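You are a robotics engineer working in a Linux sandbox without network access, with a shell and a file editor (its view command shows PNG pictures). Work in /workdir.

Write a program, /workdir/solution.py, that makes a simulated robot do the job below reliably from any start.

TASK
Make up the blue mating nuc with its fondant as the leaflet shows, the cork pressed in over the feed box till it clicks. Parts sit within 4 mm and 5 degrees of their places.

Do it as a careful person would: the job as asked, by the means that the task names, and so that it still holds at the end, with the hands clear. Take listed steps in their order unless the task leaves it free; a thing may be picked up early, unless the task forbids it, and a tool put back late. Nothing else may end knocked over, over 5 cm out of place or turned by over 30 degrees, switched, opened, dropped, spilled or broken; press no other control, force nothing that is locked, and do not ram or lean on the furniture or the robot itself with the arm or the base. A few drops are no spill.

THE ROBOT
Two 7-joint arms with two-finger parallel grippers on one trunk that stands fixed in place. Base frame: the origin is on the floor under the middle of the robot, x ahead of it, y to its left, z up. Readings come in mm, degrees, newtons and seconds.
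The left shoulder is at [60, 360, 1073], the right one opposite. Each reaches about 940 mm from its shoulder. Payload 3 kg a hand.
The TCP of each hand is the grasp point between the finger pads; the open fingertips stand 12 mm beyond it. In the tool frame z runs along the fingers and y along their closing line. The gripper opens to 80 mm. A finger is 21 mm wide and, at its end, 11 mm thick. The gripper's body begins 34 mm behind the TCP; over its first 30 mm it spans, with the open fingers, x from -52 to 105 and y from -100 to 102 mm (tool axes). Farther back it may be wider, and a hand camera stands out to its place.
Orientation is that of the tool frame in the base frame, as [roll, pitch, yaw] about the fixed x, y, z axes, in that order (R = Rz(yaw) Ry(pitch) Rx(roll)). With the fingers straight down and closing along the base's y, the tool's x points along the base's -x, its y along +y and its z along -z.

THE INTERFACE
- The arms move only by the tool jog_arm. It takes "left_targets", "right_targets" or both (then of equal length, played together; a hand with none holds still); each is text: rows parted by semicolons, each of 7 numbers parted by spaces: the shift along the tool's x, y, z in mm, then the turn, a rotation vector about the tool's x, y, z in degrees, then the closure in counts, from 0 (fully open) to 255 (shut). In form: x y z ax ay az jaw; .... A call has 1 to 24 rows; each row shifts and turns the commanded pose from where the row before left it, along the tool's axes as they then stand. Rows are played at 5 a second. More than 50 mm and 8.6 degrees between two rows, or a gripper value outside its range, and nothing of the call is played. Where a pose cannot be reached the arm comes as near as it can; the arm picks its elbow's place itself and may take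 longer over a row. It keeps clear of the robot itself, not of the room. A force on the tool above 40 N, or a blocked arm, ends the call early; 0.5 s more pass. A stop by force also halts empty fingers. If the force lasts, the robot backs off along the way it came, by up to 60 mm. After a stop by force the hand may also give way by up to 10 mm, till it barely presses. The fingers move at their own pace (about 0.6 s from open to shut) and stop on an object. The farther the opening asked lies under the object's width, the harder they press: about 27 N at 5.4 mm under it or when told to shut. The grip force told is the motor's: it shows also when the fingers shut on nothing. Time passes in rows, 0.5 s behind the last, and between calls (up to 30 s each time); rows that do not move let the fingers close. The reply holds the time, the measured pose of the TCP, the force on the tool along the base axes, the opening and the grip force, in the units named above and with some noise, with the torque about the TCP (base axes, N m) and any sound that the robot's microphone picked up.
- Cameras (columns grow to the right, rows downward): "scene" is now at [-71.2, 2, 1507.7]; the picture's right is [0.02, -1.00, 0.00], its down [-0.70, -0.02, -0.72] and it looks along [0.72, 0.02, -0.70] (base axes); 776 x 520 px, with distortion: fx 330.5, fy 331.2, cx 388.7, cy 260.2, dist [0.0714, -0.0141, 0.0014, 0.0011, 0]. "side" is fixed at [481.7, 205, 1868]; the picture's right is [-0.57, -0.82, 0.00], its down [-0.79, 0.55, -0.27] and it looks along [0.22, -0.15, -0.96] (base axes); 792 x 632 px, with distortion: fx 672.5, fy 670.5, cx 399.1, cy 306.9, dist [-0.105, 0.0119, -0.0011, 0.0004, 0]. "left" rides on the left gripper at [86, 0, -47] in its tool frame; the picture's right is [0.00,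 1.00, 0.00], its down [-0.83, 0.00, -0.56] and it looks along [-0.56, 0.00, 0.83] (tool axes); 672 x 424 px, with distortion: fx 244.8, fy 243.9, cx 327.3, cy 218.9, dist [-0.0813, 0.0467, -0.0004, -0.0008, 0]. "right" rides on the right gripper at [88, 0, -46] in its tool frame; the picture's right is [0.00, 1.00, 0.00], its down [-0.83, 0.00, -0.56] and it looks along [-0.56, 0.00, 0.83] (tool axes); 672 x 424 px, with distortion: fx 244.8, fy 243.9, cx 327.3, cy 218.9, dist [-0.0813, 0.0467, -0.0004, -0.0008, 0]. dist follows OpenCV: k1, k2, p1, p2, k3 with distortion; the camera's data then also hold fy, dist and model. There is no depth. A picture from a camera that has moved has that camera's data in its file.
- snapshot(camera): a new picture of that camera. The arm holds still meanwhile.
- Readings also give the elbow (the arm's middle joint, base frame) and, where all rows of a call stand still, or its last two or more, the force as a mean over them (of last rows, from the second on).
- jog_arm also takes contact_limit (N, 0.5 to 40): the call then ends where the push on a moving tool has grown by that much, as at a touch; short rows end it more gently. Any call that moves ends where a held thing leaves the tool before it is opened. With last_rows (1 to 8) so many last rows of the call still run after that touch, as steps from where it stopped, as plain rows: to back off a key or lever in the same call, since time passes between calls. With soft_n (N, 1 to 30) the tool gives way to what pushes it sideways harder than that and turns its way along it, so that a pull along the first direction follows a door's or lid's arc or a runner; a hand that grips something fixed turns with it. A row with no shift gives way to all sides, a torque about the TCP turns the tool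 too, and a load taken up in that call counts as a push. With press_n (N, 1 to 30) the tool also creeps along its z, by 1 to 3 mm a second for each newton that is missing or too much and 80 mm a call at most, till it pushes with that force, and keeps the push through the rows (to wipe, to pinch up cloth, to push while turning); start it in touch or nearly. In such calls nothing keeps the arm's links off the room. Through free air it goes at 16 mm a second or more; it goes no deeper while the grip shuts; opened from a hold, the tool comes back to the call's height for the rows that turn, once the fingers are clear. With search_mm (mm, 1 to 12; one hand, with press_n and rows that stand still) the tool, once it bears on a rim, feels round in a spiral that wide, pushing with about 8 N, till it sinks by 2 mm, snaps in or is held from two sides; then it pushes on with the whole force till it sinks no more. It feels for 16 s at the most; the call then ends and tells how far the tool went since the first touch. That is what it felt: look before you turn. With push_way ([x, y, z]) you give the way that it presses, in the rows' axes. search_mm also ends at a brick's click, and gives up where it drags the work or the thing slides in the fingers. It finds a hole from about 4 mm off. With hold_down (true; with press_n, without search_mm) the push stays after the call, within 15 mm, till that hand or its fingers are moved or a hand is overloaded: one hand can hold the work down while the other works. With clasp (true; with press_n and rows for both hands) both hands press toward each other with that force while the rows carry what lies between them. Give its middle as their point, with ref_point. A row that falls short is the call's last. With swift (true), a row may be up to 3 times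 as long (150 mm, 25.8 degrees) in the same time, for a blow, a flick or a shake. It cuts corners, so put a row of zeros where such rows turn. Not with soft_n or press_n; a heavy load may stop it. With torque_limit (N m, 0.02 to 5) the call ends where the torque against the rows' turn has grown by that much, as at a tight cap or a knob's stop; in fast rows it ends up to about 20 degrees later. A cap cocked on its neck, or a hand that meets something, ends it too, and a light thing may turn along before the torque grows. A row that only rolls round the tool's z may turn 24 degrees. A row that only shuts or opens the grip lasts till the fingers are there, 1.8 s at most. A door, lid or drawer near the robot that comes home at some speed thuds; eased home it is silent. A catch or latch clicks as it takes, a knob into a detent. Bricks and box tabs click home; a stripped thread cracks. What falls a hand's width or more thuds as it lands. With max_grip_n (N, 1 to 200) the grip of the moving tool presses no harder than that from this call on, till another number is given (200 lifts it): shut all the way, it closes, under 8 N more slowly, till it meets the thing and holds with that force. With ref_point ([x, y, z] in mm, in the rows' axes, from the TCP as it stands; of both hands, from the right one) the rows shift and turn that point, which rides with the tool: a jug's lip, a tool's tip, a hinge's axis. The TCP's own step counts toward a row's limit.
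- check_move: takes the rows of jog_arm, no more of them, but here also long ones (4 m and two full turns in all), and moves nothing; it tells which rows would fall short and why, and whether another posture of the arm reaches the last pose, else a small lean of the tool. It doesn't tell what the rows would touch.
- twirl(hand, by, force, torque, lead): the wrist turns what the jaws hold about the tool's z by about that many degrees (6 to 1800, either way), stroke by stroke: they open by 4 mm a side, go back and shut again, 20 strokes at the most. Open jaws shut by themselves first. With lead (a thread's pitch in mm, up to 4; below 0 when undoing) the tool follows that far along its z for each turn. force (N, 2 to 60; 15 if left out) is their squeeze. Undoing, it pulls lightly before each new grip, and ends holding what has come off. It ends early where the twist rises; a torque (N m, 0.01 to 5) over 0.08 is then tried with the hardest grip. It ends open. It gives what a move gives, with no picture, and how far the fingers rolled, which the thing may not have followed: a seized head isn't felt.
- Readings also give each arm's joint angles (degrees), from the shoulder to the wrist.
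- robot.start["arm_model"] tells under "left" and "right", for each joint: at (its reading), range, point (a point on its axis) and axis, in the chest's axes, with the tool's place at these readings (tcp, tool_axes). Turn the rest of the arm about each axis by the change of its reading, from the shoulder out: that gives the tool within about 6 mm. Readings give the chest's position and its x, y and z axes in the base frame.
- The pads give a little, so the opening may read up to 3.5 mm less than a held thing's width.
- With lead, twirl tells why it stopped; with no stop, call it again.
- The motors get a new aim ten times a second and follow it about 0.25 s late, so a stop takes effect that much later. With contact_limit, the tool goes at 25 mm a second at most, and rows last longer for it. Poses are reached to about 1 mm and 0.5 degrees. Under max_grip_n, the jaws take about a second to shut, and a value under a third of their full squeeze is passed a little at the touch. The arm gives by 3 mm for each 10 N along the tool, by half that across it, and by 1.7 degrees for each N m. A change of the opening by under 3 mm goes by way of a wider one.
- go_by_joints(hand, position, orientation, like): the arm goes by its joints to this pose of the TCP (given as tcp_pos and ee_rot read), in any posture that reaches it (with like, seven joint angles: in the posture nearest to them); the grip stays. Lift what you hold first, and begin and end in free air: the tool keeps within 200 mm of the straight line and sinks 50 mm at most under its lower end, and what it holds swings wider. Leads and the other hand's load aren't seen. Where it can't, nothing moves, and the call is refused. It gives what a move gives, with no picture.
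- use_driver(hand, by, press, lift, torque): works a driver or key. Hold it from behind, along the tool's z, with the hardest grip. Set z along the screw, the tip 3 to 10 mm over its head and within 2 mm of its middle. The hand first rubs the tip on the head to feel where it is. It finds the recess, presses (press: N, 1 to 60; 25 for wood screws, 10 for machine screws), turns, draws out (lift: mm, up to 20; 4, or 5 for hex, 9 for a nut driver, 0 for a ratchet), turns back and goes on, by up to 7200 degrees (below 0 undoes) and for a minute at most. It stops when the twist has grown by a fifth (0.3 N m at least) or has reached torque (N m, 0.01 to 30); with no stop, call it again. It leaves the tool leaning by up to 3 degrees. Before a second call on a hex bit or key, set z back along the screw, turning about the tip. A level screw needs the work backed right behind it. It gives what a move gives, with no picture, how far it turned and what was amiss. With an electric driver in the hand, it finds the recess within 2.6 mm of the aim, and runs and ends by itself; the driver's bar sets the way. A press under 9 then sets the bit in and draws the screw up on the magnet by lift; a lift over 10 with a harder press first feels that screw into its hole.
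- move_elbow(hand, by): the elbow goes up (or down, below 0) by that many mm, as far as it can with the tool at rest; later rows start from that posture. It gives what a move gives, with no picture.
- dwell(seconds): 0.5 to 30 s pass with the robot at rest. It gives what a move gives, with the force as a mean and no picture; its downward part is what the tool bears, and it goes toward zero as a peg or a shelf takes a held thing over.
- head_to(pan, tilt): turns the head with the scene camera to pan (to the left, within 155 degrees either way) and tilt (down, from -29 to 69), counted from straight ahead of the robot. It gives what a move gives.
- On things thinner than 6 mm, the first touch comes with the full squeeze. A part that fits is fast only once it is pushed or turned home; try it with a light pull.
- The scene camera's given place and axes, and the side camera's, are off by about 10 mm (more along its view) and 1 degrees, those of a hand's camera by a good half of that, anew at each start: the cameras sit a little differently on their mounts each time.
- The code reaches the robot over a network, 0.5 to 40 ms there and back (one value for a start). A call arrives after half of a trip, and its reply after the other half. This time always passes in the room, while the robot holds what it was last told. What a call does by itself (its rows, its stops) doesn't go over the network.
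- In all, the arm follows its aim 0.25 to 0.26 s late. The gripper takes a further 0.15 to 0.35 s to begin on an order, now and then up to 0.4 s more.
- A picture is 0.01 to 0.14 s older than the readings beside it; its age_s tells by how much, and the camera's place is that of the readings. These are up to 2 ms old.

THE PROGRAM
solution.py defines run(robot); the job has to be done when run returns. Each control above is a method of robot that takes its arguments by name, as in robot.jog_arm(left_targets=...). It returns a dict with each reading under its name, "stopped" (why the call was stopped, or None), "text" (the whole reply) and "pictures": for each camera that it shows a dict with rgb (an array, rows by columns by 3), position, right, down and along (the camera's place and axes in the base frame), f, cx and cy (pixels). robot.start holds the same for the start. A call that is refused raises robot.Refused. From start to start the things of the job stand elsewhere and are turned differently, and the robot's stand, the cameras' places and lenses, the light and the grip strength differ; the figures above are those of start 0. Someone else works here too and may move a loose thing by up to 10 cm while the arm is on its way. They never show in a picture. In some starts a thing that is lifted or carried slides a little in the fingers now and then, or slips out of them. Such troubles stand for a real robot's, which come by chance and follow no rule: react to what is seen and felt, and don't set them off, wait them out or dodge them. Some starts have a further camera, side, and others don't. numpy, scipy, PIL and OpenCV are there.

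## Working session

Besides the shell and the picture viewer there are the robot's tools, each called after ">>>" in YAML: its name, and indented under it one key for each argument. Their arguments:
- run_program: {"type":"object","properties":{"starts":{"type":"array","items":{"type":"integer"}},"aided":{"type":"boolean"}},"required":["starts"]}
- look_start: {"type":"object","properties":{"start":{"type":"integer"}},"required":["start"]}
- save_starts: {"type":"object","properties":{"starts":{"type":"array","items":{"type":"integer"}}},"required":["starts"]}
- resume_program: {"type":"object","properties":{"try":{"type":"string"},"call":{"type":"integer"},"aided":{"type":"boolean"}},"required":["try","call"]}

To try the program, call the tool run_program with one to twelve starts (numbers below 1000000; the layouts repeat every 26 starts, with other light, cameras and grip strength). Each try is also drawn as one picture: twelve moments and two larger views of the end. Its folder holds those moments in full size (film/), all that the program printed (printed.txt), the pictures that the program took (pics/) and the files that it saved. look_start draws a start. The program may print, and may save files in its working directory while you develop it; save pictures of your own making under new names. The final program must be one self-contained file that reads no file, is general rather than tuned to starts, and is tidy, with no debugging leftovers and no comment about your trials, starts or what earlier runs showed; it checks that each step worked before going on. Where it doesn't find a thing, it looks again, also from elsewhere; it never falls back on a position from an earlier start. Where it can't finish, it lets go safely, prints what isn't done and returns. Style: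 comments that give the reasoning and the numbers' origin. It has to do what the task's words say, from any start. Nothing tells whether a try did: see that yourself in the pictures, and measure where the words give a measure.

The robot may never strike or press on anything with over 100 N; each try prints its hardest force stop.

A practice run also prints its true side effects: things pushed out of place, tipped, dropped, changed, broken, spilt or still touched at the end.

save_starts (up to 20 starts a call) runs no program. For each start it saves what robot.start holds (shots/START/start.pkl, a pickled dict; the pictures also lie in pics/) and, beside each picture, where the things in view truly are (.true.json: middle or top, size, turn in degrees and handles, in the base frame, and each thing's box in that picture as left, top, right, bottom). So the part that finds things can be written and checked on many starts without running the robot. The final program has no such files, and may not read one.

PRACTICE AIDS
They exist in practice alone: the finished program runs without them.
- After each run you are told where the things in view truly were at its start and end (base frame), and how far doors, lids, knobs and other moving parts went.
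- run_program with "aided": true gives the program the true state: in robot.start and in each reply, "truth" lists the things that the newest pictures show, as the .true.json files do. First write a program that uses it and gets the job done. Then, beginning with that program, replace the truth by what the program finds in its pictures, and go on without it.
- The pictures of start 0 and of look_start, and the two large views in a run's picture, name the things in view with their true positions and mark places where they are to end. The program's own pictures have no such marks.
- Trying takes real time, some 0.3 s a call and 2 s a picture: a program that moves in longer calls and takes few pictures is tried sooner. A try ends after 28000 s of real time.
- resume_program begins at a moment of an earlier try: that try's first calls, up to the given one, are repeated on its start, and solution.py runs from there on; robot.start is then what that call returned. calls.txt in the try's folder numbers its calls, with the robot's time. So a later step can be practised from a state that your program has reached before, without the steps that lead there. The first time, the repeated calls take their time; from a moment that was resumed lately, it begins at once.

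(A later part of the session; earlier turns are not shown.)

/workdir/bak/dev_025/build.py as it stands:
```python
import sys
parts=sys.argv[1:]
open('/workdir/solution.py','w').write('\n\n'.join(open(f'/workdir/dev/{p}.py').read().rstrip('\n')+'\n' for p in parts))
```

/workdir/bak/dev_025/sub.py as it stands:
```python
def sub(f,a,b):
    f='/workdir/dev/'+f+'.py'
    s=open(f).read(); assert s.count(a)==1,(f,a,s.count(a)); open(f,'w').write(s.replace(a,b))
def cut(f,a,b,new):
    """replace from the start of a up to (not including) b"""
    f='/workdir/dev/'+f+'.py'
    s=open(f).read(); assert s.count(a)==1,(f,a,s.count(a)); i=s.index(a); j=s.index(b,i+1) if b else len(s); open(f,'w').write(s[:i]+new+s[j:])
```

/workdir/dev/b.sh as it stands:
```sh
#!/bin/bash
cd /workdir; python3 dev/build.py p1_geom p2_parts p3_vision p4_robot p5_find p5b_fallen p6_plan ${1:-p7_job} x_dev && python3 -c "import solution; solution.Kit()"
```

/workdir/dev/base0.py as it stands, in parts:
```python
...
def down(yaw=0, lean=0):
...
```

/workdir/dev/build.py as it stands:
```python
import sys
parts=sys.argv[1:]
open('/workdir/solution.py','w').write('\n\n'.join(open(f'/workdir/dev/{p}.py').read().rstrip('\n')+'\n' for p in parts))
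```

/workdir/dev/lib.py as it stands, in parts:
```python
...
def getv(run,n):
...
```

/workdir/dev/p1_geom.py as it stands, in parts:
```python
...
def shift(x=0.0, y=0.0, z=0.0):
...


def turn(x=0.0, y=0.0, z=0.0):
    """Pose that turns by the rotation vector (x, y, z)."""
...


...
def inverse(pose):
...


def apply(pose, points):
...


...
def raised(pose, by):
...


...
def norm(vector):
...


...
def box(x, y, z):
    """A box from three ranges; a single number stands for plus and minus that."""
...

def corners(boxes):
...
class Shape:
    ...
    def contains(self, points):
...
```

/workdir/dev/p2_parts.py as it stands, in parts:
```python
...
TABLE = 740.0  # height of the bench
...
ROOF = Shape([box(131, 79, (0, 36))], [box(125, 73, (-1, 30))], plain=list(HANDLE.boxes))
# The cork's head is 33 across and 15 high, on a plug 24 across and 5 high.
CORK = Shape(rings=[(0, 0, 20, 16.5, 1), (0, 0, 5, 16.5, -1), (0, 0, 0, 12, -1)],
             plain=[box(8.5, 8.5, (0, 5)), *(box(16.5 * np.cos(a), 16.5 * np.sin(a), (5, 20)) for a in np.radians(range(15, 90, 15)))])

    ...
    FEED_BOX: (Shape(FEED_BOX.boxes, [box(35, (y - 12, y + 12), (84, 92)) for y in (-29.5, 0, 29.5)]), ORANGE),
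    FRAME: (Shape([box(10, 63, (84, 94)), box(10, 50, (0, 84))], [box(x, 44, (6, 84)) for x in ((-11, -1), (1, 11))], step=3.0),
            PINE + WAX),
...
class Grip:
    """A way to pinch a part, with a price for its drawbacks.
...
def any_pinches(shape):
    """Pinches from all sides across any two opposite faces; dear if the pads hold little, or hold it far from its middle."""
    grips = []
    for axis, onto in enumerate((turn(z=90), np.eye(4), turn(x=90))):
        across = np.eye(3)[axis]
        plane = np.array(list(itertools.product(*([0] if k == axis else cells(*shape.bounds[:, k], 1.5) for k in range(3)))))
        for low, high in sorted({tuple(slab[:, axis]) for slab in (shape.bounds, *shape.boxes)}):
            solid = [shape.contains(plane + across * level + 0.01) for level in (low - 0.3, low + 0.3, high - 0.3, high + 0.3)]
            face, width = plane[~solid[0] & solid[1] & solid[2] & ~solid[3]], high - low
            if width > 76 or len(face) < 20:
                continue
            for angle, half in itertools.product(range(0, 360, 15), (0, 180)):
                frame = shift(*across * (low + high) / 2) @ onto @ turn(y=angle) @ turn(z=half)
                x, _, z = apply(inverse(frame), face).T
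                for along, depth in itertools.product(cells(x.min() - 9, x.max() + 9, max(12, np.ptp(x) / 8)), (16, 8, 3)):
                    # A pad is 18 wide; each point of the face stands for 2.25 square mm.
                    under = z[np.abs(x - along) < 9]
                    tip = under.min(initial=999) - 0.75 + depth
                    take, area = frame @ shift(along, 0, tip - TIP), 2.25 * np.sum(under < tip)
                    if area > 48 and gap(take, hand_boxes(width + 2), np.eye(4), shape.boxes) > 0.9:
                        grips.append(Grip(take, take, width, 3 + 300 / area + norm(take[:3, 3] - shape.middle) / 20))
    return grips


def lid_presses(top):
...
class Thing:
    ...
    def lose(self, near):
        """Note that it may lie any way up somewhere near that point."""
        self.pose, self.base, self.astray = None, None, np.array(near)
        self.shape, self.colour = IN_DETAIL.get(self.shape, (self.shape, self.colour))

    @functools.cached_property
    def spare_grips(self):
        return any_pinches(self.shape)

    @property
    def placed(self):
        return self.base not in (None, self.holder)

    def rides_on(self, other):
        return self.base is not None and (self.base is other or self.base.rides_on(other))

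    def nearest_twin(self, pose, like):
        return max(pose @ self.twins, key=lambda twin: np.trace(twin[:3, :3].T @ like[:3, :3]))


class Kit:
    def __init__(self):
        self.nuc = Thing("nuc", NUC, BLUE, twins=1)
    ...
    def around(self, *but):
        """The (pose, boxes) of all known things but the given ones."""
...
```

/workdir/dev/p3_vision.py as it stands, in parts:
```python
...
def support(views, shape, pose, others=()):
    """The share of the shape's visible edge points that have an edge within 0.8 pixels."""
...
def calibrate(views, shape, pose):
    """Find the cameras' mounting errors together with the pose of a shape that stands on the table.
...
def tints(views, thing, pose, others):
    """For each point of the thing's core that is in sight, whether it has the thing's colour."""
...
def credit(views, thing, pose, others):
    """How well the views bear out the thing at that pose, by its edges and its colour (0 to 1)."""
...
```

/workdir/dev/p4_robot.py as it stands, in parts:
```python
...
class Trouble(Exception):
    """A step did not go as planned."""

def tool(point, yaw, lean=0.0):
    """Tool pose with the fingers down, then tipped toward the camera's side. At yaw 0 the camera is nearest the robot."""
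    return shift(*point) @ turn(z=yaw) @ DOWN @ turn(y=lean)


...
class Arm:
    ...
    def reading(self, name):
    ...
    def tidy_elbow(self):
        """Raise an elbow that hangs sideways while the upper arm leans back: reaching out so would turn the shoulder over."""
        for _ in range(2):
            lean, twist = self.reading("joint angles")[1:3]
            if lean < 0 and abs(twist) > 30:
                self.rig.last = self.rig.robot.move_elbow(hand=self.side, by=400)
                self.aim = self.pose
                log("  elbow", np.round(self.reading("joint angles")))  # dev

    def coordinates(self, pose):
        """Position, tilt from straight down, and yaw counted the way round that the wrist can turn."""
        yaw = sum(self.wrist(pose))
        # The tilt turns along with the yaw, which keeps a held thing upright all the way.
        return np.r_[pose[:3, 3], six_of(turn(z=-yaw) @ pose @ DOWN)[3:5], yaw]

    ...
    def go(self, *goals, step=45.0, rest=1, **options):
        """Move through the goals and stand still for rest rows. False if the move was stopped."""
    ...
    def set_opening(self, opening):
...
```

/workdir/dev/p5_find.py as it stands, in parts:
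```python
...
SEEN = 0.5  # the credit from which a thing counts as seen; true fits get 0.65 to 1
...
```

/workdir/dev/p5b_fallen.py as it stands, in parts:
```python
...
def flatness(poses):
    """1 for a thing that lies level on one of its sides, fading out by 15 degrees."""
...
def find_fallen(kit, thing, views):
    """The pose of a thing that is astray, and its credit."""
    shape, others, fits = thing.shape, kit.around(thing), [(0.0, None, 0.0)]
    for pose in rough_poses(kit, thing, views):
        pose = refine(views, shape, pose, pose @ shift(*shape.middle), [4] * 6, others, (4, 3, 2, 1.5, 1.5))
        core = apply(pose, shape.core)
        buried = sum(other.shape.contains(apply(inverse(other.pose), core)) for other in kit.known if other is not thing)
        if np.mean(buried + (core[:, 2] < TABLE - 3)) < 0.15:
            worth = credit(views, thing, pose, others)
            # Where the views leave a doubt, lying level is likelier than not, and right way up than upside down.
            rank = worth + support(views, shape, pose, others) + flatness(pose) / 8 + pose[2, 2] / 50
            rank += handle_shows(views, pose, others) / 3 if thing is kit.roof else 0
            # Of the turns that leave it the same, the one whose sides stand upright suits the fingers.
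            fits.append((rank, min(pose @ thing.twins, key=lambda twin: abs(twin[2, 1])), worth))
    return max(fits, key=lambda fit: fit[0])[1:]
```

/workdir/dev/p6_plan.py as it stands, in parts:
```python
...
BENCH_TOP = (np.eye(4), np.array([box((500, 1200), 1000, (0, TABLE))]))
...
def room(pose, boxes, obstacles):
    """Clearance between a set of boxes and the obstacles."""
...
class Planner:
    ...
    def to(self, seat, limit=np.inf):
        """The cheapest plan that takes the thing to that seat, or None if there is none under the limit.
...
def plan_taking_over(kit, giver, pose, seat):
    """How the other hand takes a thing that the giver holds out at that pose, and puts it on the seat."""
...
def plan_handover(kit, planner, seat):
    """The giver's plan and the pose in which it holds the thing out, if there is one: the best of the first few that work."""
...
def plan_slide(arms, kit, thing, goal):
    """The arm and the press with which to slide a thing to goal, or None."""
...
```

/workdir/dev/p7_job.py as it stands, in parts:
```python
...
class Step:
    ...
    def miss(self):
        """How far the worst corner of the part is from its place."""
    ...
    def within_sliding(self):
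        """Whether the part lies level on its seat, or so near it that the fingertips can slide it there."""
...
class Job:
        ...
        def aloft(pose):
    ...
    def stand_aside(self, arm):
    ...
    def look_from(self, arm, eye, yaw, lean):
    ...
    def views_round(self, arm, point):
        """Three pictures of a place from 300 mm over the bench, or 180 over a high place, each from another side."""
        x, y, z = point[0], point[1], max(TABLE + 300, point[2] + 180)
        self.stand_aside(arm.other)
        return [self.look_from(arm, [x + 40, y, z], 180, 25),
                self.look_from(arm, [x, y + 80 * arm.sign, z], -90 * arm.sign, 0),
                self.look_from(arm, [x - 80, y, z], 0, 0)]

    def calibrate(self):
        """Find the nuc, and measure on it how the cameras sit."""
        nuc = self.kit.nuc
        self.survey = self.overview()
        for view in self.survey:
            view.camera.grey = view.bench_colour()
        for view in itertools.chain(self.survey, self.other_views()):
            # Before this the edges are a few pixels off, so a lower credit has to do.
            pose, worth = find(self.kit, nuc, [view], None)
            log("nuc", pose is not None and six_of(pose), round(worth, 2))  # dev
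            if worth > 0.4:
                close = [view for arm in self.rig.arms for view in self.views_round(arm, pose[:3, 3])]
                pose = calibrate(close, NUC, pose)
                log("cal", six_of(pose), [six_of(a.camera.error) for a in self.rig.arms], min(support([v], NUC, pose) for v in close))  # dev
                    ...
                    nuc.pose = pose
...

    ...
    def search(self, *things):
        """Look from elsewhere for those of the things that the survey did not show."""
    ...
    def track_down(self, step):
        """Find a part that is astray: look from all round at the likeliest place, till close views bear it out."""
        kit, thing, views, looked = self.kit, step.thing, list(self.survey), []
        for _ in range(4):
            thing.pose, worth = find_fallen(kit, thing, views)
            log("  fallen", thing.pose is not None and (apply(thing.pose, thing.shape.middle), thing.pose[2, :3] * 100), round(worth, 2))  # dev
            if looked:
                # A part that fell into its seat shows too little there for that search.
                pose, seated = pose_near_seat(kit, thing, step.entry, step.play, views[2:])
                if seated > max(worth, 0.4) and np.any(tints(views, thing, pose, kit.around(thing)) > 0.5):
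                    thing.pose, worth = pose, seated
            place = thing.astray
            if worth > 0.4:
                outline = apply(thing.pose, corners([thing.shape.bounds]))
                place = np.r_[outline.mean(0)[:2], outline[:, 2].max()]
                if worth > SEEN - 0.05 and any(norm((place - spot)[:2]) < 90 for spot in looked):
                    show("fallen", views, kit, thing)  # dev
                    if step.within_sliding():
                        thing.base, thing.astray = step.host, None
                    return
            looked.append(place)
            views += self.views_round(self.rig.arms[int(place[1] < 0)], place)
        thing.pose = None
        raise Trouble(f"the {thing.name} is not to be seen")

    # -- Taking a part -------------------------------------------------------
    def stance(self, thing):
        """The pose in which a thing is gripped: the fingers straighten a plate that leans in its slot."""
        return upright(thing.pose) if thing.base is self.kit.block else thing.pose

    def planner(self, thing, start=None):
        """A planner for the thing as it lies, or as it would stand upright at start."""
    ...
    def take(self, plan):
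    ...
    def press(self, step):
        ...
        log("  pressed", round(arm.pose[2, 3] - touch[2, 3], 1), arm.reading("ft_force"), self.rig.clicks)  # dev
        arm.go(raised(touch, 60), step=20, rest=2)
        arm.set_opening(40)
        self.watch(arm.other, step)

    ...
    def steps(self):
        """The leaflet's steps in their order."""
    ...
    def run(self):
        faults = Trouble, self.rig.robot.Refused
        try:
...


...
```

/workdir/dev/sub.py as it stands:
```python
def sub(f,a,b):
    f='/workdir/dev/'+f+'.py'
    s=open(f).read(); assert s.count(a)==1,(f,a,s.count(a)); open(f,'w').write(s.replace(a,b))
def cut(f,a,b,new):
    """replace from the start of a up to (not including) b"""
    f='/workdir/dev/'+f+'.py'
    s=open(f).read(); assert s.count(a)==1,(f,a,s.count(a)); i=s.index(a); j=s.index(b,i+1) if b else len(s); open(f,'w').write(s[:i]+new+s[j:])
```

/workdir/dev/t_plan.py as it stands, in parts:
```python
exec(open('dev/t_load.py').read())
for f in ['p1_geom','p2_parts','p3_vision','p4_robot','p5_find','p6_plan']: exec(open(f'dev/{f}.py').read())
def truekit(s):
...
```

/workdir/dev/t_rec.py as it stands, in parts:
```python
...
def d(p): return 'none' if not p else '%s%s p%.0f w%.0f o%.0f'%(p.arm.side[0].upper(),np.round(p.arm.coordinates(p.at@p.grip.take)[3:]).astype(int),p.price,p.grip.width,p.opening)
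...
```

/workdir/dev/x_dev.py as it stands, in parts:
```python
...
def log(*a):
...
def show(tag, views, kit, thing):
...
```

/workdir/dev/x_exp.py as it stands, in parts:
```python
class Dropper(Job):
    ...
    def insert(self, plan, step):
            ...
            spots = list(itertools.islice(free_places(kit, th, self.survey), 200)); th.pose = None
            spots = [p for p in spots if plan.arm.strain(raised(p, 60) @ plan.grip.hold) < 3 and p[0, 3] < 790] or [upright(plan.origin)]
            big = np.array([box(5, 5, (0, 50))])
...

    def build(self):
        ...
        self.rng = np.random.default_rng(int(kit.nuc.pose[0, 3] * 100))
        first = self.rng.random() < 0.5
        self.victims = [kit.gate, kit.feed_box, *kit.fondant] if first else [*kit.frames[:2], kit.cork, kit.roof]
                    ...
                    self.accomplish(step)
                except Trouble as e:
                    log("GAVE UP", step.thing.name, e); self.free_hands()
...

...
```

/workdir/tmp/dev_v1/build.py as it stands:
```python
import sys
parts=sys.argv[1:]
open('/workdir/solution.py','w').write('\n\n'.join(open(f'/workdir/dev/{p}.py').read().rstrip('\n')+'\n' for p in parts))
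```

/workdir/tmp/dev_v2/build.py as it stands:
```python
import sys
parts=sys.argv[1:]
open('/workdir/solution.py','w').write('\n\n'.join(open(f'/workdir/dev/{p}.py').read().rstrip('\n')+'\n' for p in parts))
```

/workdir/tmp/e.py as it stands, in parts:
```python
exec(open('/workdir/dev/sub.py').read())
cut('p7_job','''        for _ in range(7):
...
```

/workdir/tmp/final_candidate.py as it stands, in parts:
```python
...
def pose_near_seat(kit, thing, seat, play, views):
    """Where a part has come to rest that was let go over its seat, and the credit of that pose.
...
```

```bash
cd /workdir; export OMP_NUM_THREADS=1
python3 - <<'E'
exec(open('/workdir/dev/sub.py').read())
sub('p2_parts',"for x in ((-11, -1), (1, 11))], step=3.0)","for x in ((-11, -9), (9, 11))], step=3.0)")
sub('p2_parts',"on a plug 24 across and 5 high","on a plug 21.6 across and 5 high")
sub('p2_parts',"(0, 0, 0, 12, -1)],","(0, 0, 0, 10.8, -1)],")
sub('p2_parts',"box(8.5, 8.5, (0, 5))","box(7.6, 7.6, (0, 5))")
sub('p5b_fallen','''        core = apply(pose, shape.core)
        buried = sum(other.shape.contains(apply(inverse(other.pose), core)) for other in kit.known if other is not thing)
        if np.mean(buried + (core[:, 2] < TABLE - 3)) < 0.15:
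            worth = credit(views, thing, pose, others)
            # Where the views leave a doubt, lying level is likelier than not, and right way up than upside down.
            rank = worth + support(views, shape, pose, others) + flatness(pose) / 8 + pose[2, 2] / 50
''','''        core = apply(pose, shape.core)
        buried = sum(other.shape.contains(apply(inverse(other.pose), core)) for other in kit.known if other is not thing)
        if np.mean(buried + (core[:, 2] < TABLE - 3)) < 0.15:
            worth = credit(views, thing, pose, others)
            # Where the views leave a doubt, lying level is likelier than not, and right way up than upside down.
            rank = worth + support(views, shape, pose, others) + flatness(pose) / 8 + pose[2, 2] / 50
            # It has to rest on something, neither floating nor sunk in by more than the 1.5 mm that a fit errs.
            rank -= np.clip(abs(room(pose, shape.boxes, [*others, BENCH_TOP])) - 1.5, 0, 5) / 16
''')
sub('p4_robot','''    def coordinates(self, pose):''','''    @property
    def twisted(self):
        """Whether the shoulder has turned over, so that its joints are near their ends."""
        return abs(self.reading("joint angles")[2]) > 100

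    def untwist(self):
        """Go by the joints to the plainest posture, with the hand straight ahead of the shoulder."""
        self.rig.last = self.rig.robot.go_by_joints(hand=self.side, position=[540, 360 * self.sign, 1100],
                                                    orientation=[180, 0, 180], like=[0, -10, 0, 125, 0, 65, 0])
        self.aim = self.pose
        log("  untwist", self.rig.last["time"], np.round(self.reading("joint angles")))  # dev

    def coordinates(self, pose):''')
sub('p7_job','''        for _ in range(2):
            if norm((arm.aim - arm.pose)[:3, 3]) > 3:
                arm.aim = arm.pose  # each push leaves the two apart by what the arm gave
''','''        for _ in range(3):
            if norm((arm.aim - arm.pose)[:3, 3]) > 3:
                arm.aim = arm.pose  # each push leaves the two apart by what the arm gave
            if arm.twisted:
                arm.go(raised(aloft(arm.aim), 70), rest=2)  # going by the joints, the hand may sink 50 mm
                arm.untwist()
''')
cut('p7_job','''        x, y, z = point[0], point[1], max(TABLE + 300''','''    def calibrate(self):''','''        over = shift(point[0], point[1], max(TABLE + 300, point[2] + 180))
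        # Beyond the shoulder's line the wrist does not turn so far, and the three sides turn outward with the arm.
        outward = max(0.0, np.degrees(np.arctan2(arm.sign * point[1] - 360, point[0] - 150))) * arm.sign
        self.stand_aside(arm.other)
        return [self.look_from(arm, apply(over @ turn(z=outward), eye), outward + yaw, lean)
                for eye, yaw, lean in (([40, 0, 0], 180, 25), ([0, 80 * arm.sign, 0], -90 * arm.sign, 0), ([-80, 0, 0], 0, 0))]

''')
cut('p7_job','''        kit, thing, views, looked = self.kit''','''    # -- Taking a part''','''        kit, thing, views, looked = self.kit, step.thing, list(self.survey), []
        places = [thing.astray + way for way in ([0, 0, 0], [0, 170, 0], [0, -170, 0], [150, 0, 0])]

        def new(place):
            return all(norm((place - spot)[:2]) > 90 for spot in looked)

        for _ in range(5):
            thing.pose, worth = find_fallen(kit, thing, views)
            log("  fallen", thing.pose is not None and (apply(thing.pose, thing.shape.middle), thing.pose[2, :3] * 100), round(worth, 2))  # dev
            if looked:
                # A part that fell into its seat shows too little there for that search.
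                pose, seated = pose_near_seat(kit, thing, step.entry, step.play, views[2:])
                if seated > max(worth, 0.4) and np.any(tints(views, thing, pose, kit.around(thing)) > 0.5):
                    thing.pose, worth = pose, seated
            if worth > 0.4:
                outline = apply(thing.pose, corners([thing.shape.bounds]))
                places.insert(0, np.r_[outline.mean(0)[:2], outline[:, 2].max()])
                if worth > SEEN - 0.05 and not new(places[0]):
                    show("fallen", views, kit, thing)  # dev
                    if step.within_sliding():
                        thing.base, thing.astray = step.host, None
                    return
            for place in itertools.islice(filter(new, places), 1):
                looked.append(place)
                views += self.views_round(self.rig.arms[int(place[1] < 0)], place)
        thing.pose = None
        raise Lost(f"the {thing.name} has fallen and is not to be seen")

''')
sub('p4_robot','''def tool(point''','''class Lost(Exception):
    """A part is gone for good, so that another try is of no use."""


def tool(point''')
sub('p7_job','faults = Trouble, self.rig.robot.Refused','faults = Trouble, Lost, self.rig.robot.Refused')
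sub('p7_job','''        arm.go(raised(touch, 60), step=20, rest=2)
        arm.set_opening(40)
''','''        proud = arm.pose[2, 3] - touch[2, 3] > 2
        arm.go(raised(touch, 60), step=20, rest=2)
        arm.set_opening(40)
        if proud and not self.rig.clicks:
            step.thing.lose(touch[:3, 3])  # it may be the wrong way up
            raise Trouble("the cork does not go home")
''')
sub('p7_job','''        for _ in range(4):
            if step.miss() < 2 or not (means := plan_slide(self.rig.arms, self.kit, step.thing, step.goal)):
                break
''','''        for tries in range(4):
            good = step.miss() < 2 or (tries > 1 and step.miss() < 3)
            if good or not (means := plan_slide(self.rig.arms, self.kit, step.thing, step.goal)):
                break
''')
s=open('dev/x_exp.py').read().replace("except Trouble as e:","except (Trouble, Lost) as e:").replace("p[0, 3] < 790]","630 < p[0, 3] < 790]")
s=s.replace("first = self.rng.random() < 0.5","first = False")
open('dev/x_exp.py','w').write(s)
E
cat > tmp/d4.py <<'E'
exec(open('dev/t_rec.py').read().split("for k,(run")[0])
for run,n in [a.split(':') for a in sys.argv[1:]]:
    V,kit,th=getv(run,n); at=th.pose[:3,3]; job=Job(rb); job.kit=kit; job.survey=V[:2]
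    th.lose(at); th.pose,w=find_fallen(kit,th,V); print(run,n,th.name,apply(th.pose,th.shape.middle),th.pose[2,:3].round(2).tolist(),round(w,2))
    step={s.thing:s for s in job.steps()}[th]
    pl=job.planner(th); p=pl.to(step.entry,60)
    if p: p.at=th.pose
    out=f'direct {d(p)}'
    t=time.time(); h=plan_handover(kit,pl,step.entry)
    if h:
        g,pose=h; g.at=th.pose; tk=plan_taking_over(kit,g,pose,step.entry); tk.at=pose; a=d(g); g.at=pose
        out+=f' | hand {a} tips {apply(g.grip.take,[0,0,12])} -> {d(g)} taker {d(tk)}'
    print(out,f'{time.time()-t:.0f}s')
E
(python3 tmp/d4.py 032_start151:54 032_start151:5 032_start151:20 > tmp/f1.txt 2>&1 & python3 tmp/d4.py 032_start155:32 032_start155:14 > tmp/f2.txt 2>&1; wait); cat tmp/f1.txt tmp/f2.txt
```

```text
032_start151 54 cork [ 539. -405.  749.] [-0.03, 0.01, -1.0] 0.84
direct none | hand R[  0  43 -17] p9 w32 o48 tips [ 0.  0. 12.] -> R[-34 -61 109] p9 w32 o48 taker L[-61 -34 -19] p0 w33 o49 1s
032_start151 5 comb frame [542. 609. 751.] [1.0, 0.0, -0.01] 0.9
direct none | hand L[-1 45 95] p12 w10 o26 tips [ 3. 59. 89.] -> L[  43   23 -189] p12 w10 o26 taker R[-46 -14 144] p0 w20 o36 1s
032_start151 20 comb frame [652. 618. 751.] [-1.0, 0.01, 0.0] 0.88
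direct none | hand L[ 0 46 80] p14 w10 o26 tips [ -3. -59.  89.] -> L[  40   33 -193] p14 w10 o26 taker R[-52  -5 148] p0 w20 o36 0s
032_start155 32 cork [ 692. -112.  750.] [0.02, 0.0, -1.0] 0.94
direct none 0s
032_start155 14 comb frame [593. 596. 751.] [1.0, 0.0, -0.0] 0.79
direct none | hand L[ 0 45 79] p12 w10 o26 tips [ 3. 59. 89.] -> L[  43   23 -189] p12 w10 o26 taker R[-46 -14 144] p0 w20 o36 0s
```

```bash
cd /workdir; export OMP_NUM_THREADS=1
python3 - <<'E'
exec(open('/workdir/dev/sub.py').read())
sub('p2_parts','''norm(take[:3, 3] - shape.middle) / 20))
    return grips
''','''norm(take[:3, 3] - shape.middle) / 20))
    spins = [turn(z=angle) for angle in (range(0, 90, 15) if shape is CORK else [0])]  # what is round has faces all round
    return [Grip(spin @ grip.take, spin @ grip.hold, grip.width, grip.price) for spin in spins for grip in grips]
''')
E
python3 tmp/d4.py 032_start155:32 032_start151:54; python3 dev/build.py p1_geom p2_parts p3_vision p4_robot p5_find p5b_fallen p6_plan p7_job x_dev x_exp && python3 -c "import solution; solution.Kit()"
for r in 025_start150:576 025_start158:449 021_start136:741 020_start123:335 020_start118:551; do grep -n " ${r#*:}\.[0-9]" runs/${r%:*}/calls.txt | head -2 | cut -c1-100; done
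```

```text
032_start155 32 cork [ 692. -112.  750.] [0.02, 0.0, -1.0] 0.94
direct none | hand R[  1 -30 111] p11 w32 o48 tips [ 0. -0. 12.] -> R[ 38  67 -68] p11 w32 o48 taker L[-67 -38 -22] p0 w33 o49 1s
032_start151 54 cork [ 539. -405.  749.] [-0.03, 0.01, -1.0] 0.84
direct none | hand R[  0  43 -17] p9 w32 o48 tips [ 0.  0. 12.] -> R[-34 -61 109] p9 w32 o48 taker L[-61 -34 -19] p0 w33 o49 1s
350:350 576.7 s jog_arm
255:255 449.7 s jog_arm
445:445 741.8 s jog_arm
166:166 335.1 s jog_arm
329:329 551.7 s jog_arm
```

>>> run_program:
  starts: [151,155,157,161]

```text
start 151: the program ran to its end; ended at 1500 s after 537 calls; force stops 0; side effects: none; picture: runs/033_start151/film.png
truly, at the start (base frame, mm): mating nuc middle [650.0, 62.0, 800.0], turned -94.0 degrees; comb frame middle [629.0, 421.0, 811.0], turned -76.0 degrees; comb frame middle [640.0, 378.0, 811.0], turned -76.0 degrees; comb frame middle [650.0, 334.0, 811.0], turned -76.0 degrees; comb frame middle [661.0, 290.0, 811.0], turned -76.0 degrees; entrance gate middle [816.0, 77.0, 801.0], turned -67.0 degrees; queen excluder middle [837.0, 26.0, 799.0], turned -67.0 degrees; vent screen middle [859.0, -25.0, 780.0], turned -67.0 degrees; feed box middle [619.0, -175.0, 790.0], turned -167.0 degrees; fondant block middle [735.0, -422.0, 783.0], turned 165.0 degrees; fondant block middle [716.0, -215.0, 783.0], turned -114.0 degrees; inner cover middle [832.0, -234.0, 750.0], turned -90.0 degrees; nuc roof middle [839.0, 292.0, 769.0], turned -90.0 degrees; cork middle [606.0, -307.0, 750.0], turned 24.0 degrees; frame stand middle [645.0, 356.0, 796.0], turned -76.0 degrees
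truly, at the end (base frame, mm): mating nuc middle [650.0, 62.0, 800.0], turned -94.0 degrees; comb frame middle [690.0, 541.0, 762.0], turned -65.0 degrees; comb frame middle [640.0, 378.0, 811.0], turned -76.0 degrees; comb frame middle [650.0, 334.0, 811.0], turned -76.0 degrees; comb frame middle [708.0, 636.0, 750.0], turned 110.0 degrees; entrance gate middle [816.0, 77.0, 801.0], turned -67.0 degrees; queen excluder middle [837.0, 27.0, 799.0], turned -67.0 degrees; vent screen middle [860.0, -27.0, 780.0], turned -67.0 degrees; feed box middle [619.0, -175.0, 790.0], turned -167.0 degrees; fondant block middle [735.0, -422.0, 783.0], turned 165.0 degrees; fondant block middle [716.0, -215.0, 783.0], turned -114.0 degrees; inner cover middle [651.0, 51.0, 870.0], turned -93.0 degrees; nuc roof middle [650.0, 50.0, 880.0], turned 86.0 degrees; cork middle [739.0, -351.0, 750.0], turned 77.0 degrees; comb honey pack middle [655.0, 720.0, 749.0], turned -85.0 degrees; brown gift box right inner wall middle [690.0, 853.0, 741.0], turned to -0.0 degrees (shut 90.0, open 0.0)
truly, parts that move: brown gift box right inner wall turns from 90 (shut) to 0 (open) degrees: -0 at the start, -0 to -0 on the way, -0 at the end
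Not in place: comb frame, comb frame, comb frame, comb frame, feed box, queen excluder, entrance gate, vent screen, fondant block, fondant block, cork.

start 155: the program ran to its end; ended at 971 s after 387 calls; force stops 0; side effects: none; picture: runs/033_start155/film.png
truly, at the start (base frame, mm): mating nuc middle [632.0, 57.0, 800.0], turned -87.0 degrees; comb frame middle [625.0, 411.0, 811.0], turned -93.0 degrees; comb frame middle [623.0, 366.0, 811.0], turned -93.0 degrees; comb frame middle [620.0, 321.0, 811.0], turned -93.0 degrees; comb frame middle [618.0, 277.0, 811.0], turned -93.0 degrees; entrance gate middle [828.0, 93.0, 801.0], turned -68.0 degrees; queen excluder middle [848.0, 42.0, 799.0], turned -68.0 degrees; vent screen middle [869.0, -10.0, 780.0], turned -68.0 degrees; feed box middle [677.0, -416.0, 790.0], turned -145.0 degrees; fondant block middle [600.0, -279.0, 783.0], turned -34.0 degrees; fondant block middle [686.0, -263.0, 783.0], turned 89.0 degrees; inner cover middle [843.0, -214.0, 750.0], turned -82.0 degrees; nuc roof middle [820.0, 314.0, 769.0], turned -90.0 degrees; cork middle [686.0, -150.0, 750.0], turned -13.0 degrees; frame stand middle [622.0, 344.0, 796.0], turned -93.0 degrees
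truly, at the end (base frame, mm): mating nuc middle [632.0, 57.0, 800.0], turned -87.0 degrees; comb frame middle [625.0, 411.0, 811.0], turned -93.0 degrees; comb frame middle [623.0, 366.0, 811.0], turned -93.0 degrees; comb frame middle [632.0, 66.0, 812.0], turned 94.0 degrees; comb frame middle [680.0, 559.0, 750.0], turned -33.0 degrees; entrance gate middle [828.0, 93.0, 801.0], turned -68.0 degrees; queen excluder middle [848.0, 42.0, 799.0], turned -68.0 degrees; vent screen middle [869.0, -10.0, 780.0], turned -68.0 degrees; feed box middle [677.0, -416.0, 790.0], turned -145.0 degrees; fondant block middle [600.0, -279.0, 783.0], turned -34.0 degrees; fondant block middle [686.0, -263.0, 783.0], turned 89.0 degrees; inner cover middle [632.0, 44.0, 870.0], turned -87.0 degrees; nuc roof middle [631.0, 44.0, 880.0], turned 93.0 degrees; cork middle [636.0, -26.0, 869.0], turned 152.0 degrees; comb honey pack middle [655.0, 720.0, 749.0], turned -85.0 degrees; brown gift box right inner wall middle [690.0, 853.0, 741.0], turned to -0.0 degrees (shut 90.0, open 0.0)
truly, parts that move: brown gift box right inner wall turns from 90 (shut) to 0 (open) degrees: -0 at the start, -0 to -0 on the way, -0 at the end
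Not in place: comb frame, comb frame, comb frame, feed box, queen excluder, entrance gate, vent screen, fondant block, fondant block.

start 157: the program ran to its end; ended at 835 s after 326 calls; force stops 0; side effects: none; picture: runs/033_start157/film.png
truly, at the start (base frame, mm): mating nuc middle [644.0, 18.0, 800.0], turned -99.0 degrees; comb frame middle [630.0, 403.0, 811.0], turned -83.0 degrees; comb frame middle [635.0, 358.0, 811.0], turned -83.0 degrees; comb frame middle [641.0, 314.0, 811.0], turned -83.0 degrees; comb frame middle [647.0, 269.0, 811.0], turned -83.0 degrees; entrance gate middle [828.0, 118.0, 801.0], turned -87.0 degrees; queen excluder middle [830.0, 63.0, 799.0], turned -87.0 degrees; vent screen middle [833.0, 8.0, 780.0], turned -87.0 degrees; feed box middle [716.0, -277.0, 790.0], turned 15.0 degrees; fondant block middle [774.0, -409.0, 783.0], turned -121.0 degrees; fondant block middle [704.0, -171.0, 783.0], turned 179.0 degrees; inner cover middle [889.0, -185.0, 750.0], turned -84.0 degrees; nuc roof middle [860.0, 364.0, 769.0], turned -75.0 degrees; cork middle [609.0, -236.0, 750.0], turned -169.0 degrees; frame stand middle [638.0, 336.0, 796.0], turned -83.0 degrees; slotted block middle [830.0, 61.0, 753.0], turned -87.0 degrees
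truly, at the end (base frame, mm): mating nuc middle [644.0, 18.0, 800.0], turned -99.0 degrees; comb frame middle [630.0, 403.0, 811.0], turned -83.0 degrees; comb frame middle [635.0, 358.0, 811.0], turned -83.0 degrees; comb frame middle [639.0, -7.0, 812.0], turned 81.0 degrees; comb frame middle [698.0, 571.0, 750.0], turned 105.0 degrees; entrance gate middle [828.0, 118.0, 801.0], turned -87.0 degrees; queen excluder middle [830.0, 63.0, 799.0], turned -87.0 degrees; vent screen middle [833.0, 8.0, 780.0], turned -87.0 degrees; feed box middle [716.0, -277.0, 790.0], turned 15.0 degrees; fondant block middle [774.0, -409.0, 783.0], turned -121.0 degrees; fondant block middle [704.0, -171.0, 783.0], turned 179.0 degrees; inner cover middle [641.0, 5.0, 870.0], turned -99.0 degrees; nuc roof middle [642.0, 6.0, 880.0], turned -99.0 degrees; cork middle [630.0, -64.0, 869.0], turned -130.0 degrees; comb honey pack middle [655.0, 720.0, 749.0], turned -85.0 degrees; brown gift box right inner wall middle [690.0, 853.0, 741.0], turned to -0.0 degrees (shut 90.0, open 0.0)
truly, parts that move: brown gift box right inner wall turns from 90 (shut) to 0 (open) degrees: -0 at the start, -0 to -0 on the way, -0 at the end
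Not in place: comb frame, comb frame, comb frame, feed box, queen excluder, entrance gate, vent screen, fondant block, fondant block.

start 161: the program ran to its end; ended at 847 s after 430 calls; force stops 0; side effects: none; picture: runs/033_start161/film.png
truly, at the start (base frame, mm): mating nuc middle [638.0, -58.0, 800.0], turned -88.0 degrees; comb frame middle [666.0, 276.0, 811.0], turned -95.0 degrees; comb frame middle [662.0, 231.0, 811.0], turned -95.0 degrees; comb frame middle [658.0, 186.0, 811.0], turned -95.0 degrees; comb frame middle [653.0, 142.0, 811.0], turned -95.0 degrees; entrance gate middle [861.0, -9.0, 801.0], turned -81.0 degrees; queen excluder middle [870.0, -64.0, 799.0], turned -81.0 degrees; vent screen middle [879.0, -119.0, 780.0], turned -81.0 degrees; feed box middle [612.0, -350.0, 790.0], turned 173.0 degrees; fondant block middle [702.0, -247.0, 783.0], turned 72.0 degrees; fondant block middle [654.0, -472.0, 783.0], turned -83.0 degrees; inner cover middle [857.0, -339.0, 750.0], turned -91.0 degrees; nuc roof middle [839.0, 194.0, 769.0], turned -92.0 degrees; cork middle [735.0, -419.0, 750.0], turned 38.0 degrees; frame stand middle [660.0, 209.0, 796.0], turned -95.0 degrees; comb honey pack middle [655.0, 620.0, 749.0], turned -85.0 degrees
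truly, at the end (base frame, mm): mating nuc middle [638.0, -56.0, 800.0], turned -88.0 degrees; comb frame middle [639.0, -80.0, 812.0], turned 92.0 degrees; comb frame middle [637.0, -48.0, 812.0], turned 92.0 degrees; comb frame middle [658.0, 186.0, 811.0], turned -95.0 degrees; comb frame middle [653.0, 142.0, 811.0], turned -95.0 degrees; entrance gate middle [861.0, -9.0, 801.0], turned -81.0 degrees; queen excluder middle [870.0, -64.0, 799.0], turned -81.0 degrees; vent screen middle [879.0, -119.0, 780.0], turned -81.0 degrees; feed box middle [612.0, -350.0, 790.0], turned 173.0 degrees; fondant block middle [702.0, -247.0, 783.0], turned 72.0 degrees; fondant block middle [654.0, -472.0, 783.0], turned -83.0 degrees; inner cover middle [638.0, -62.0, 870.0], turned -88.0 degrees; nuc roof middle [640.0, -62.0, 884.0], turned -88.0 degrees; cork middle [641.0, -131.0, 869.0], turned 56.0 degrees; comb honey pack middle [655.0, 620.0, 749.0], turned -85.0 degrees; brown gift box right inner wall middle [690.0, 753.0, 741.0], turned to -0.0 degrees (shut 90.0, open 0.0)
truly, parts that move: brown gift box right inner wall turns from 90 (shut) to 0 (open) degrees: -0 at the start, -0 to -0 on the way, -0 at the end
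Not in place: comb frame, comb frame, feed box, queen excluder, entrance gate, vent screen, fondant block, fondant block.
```

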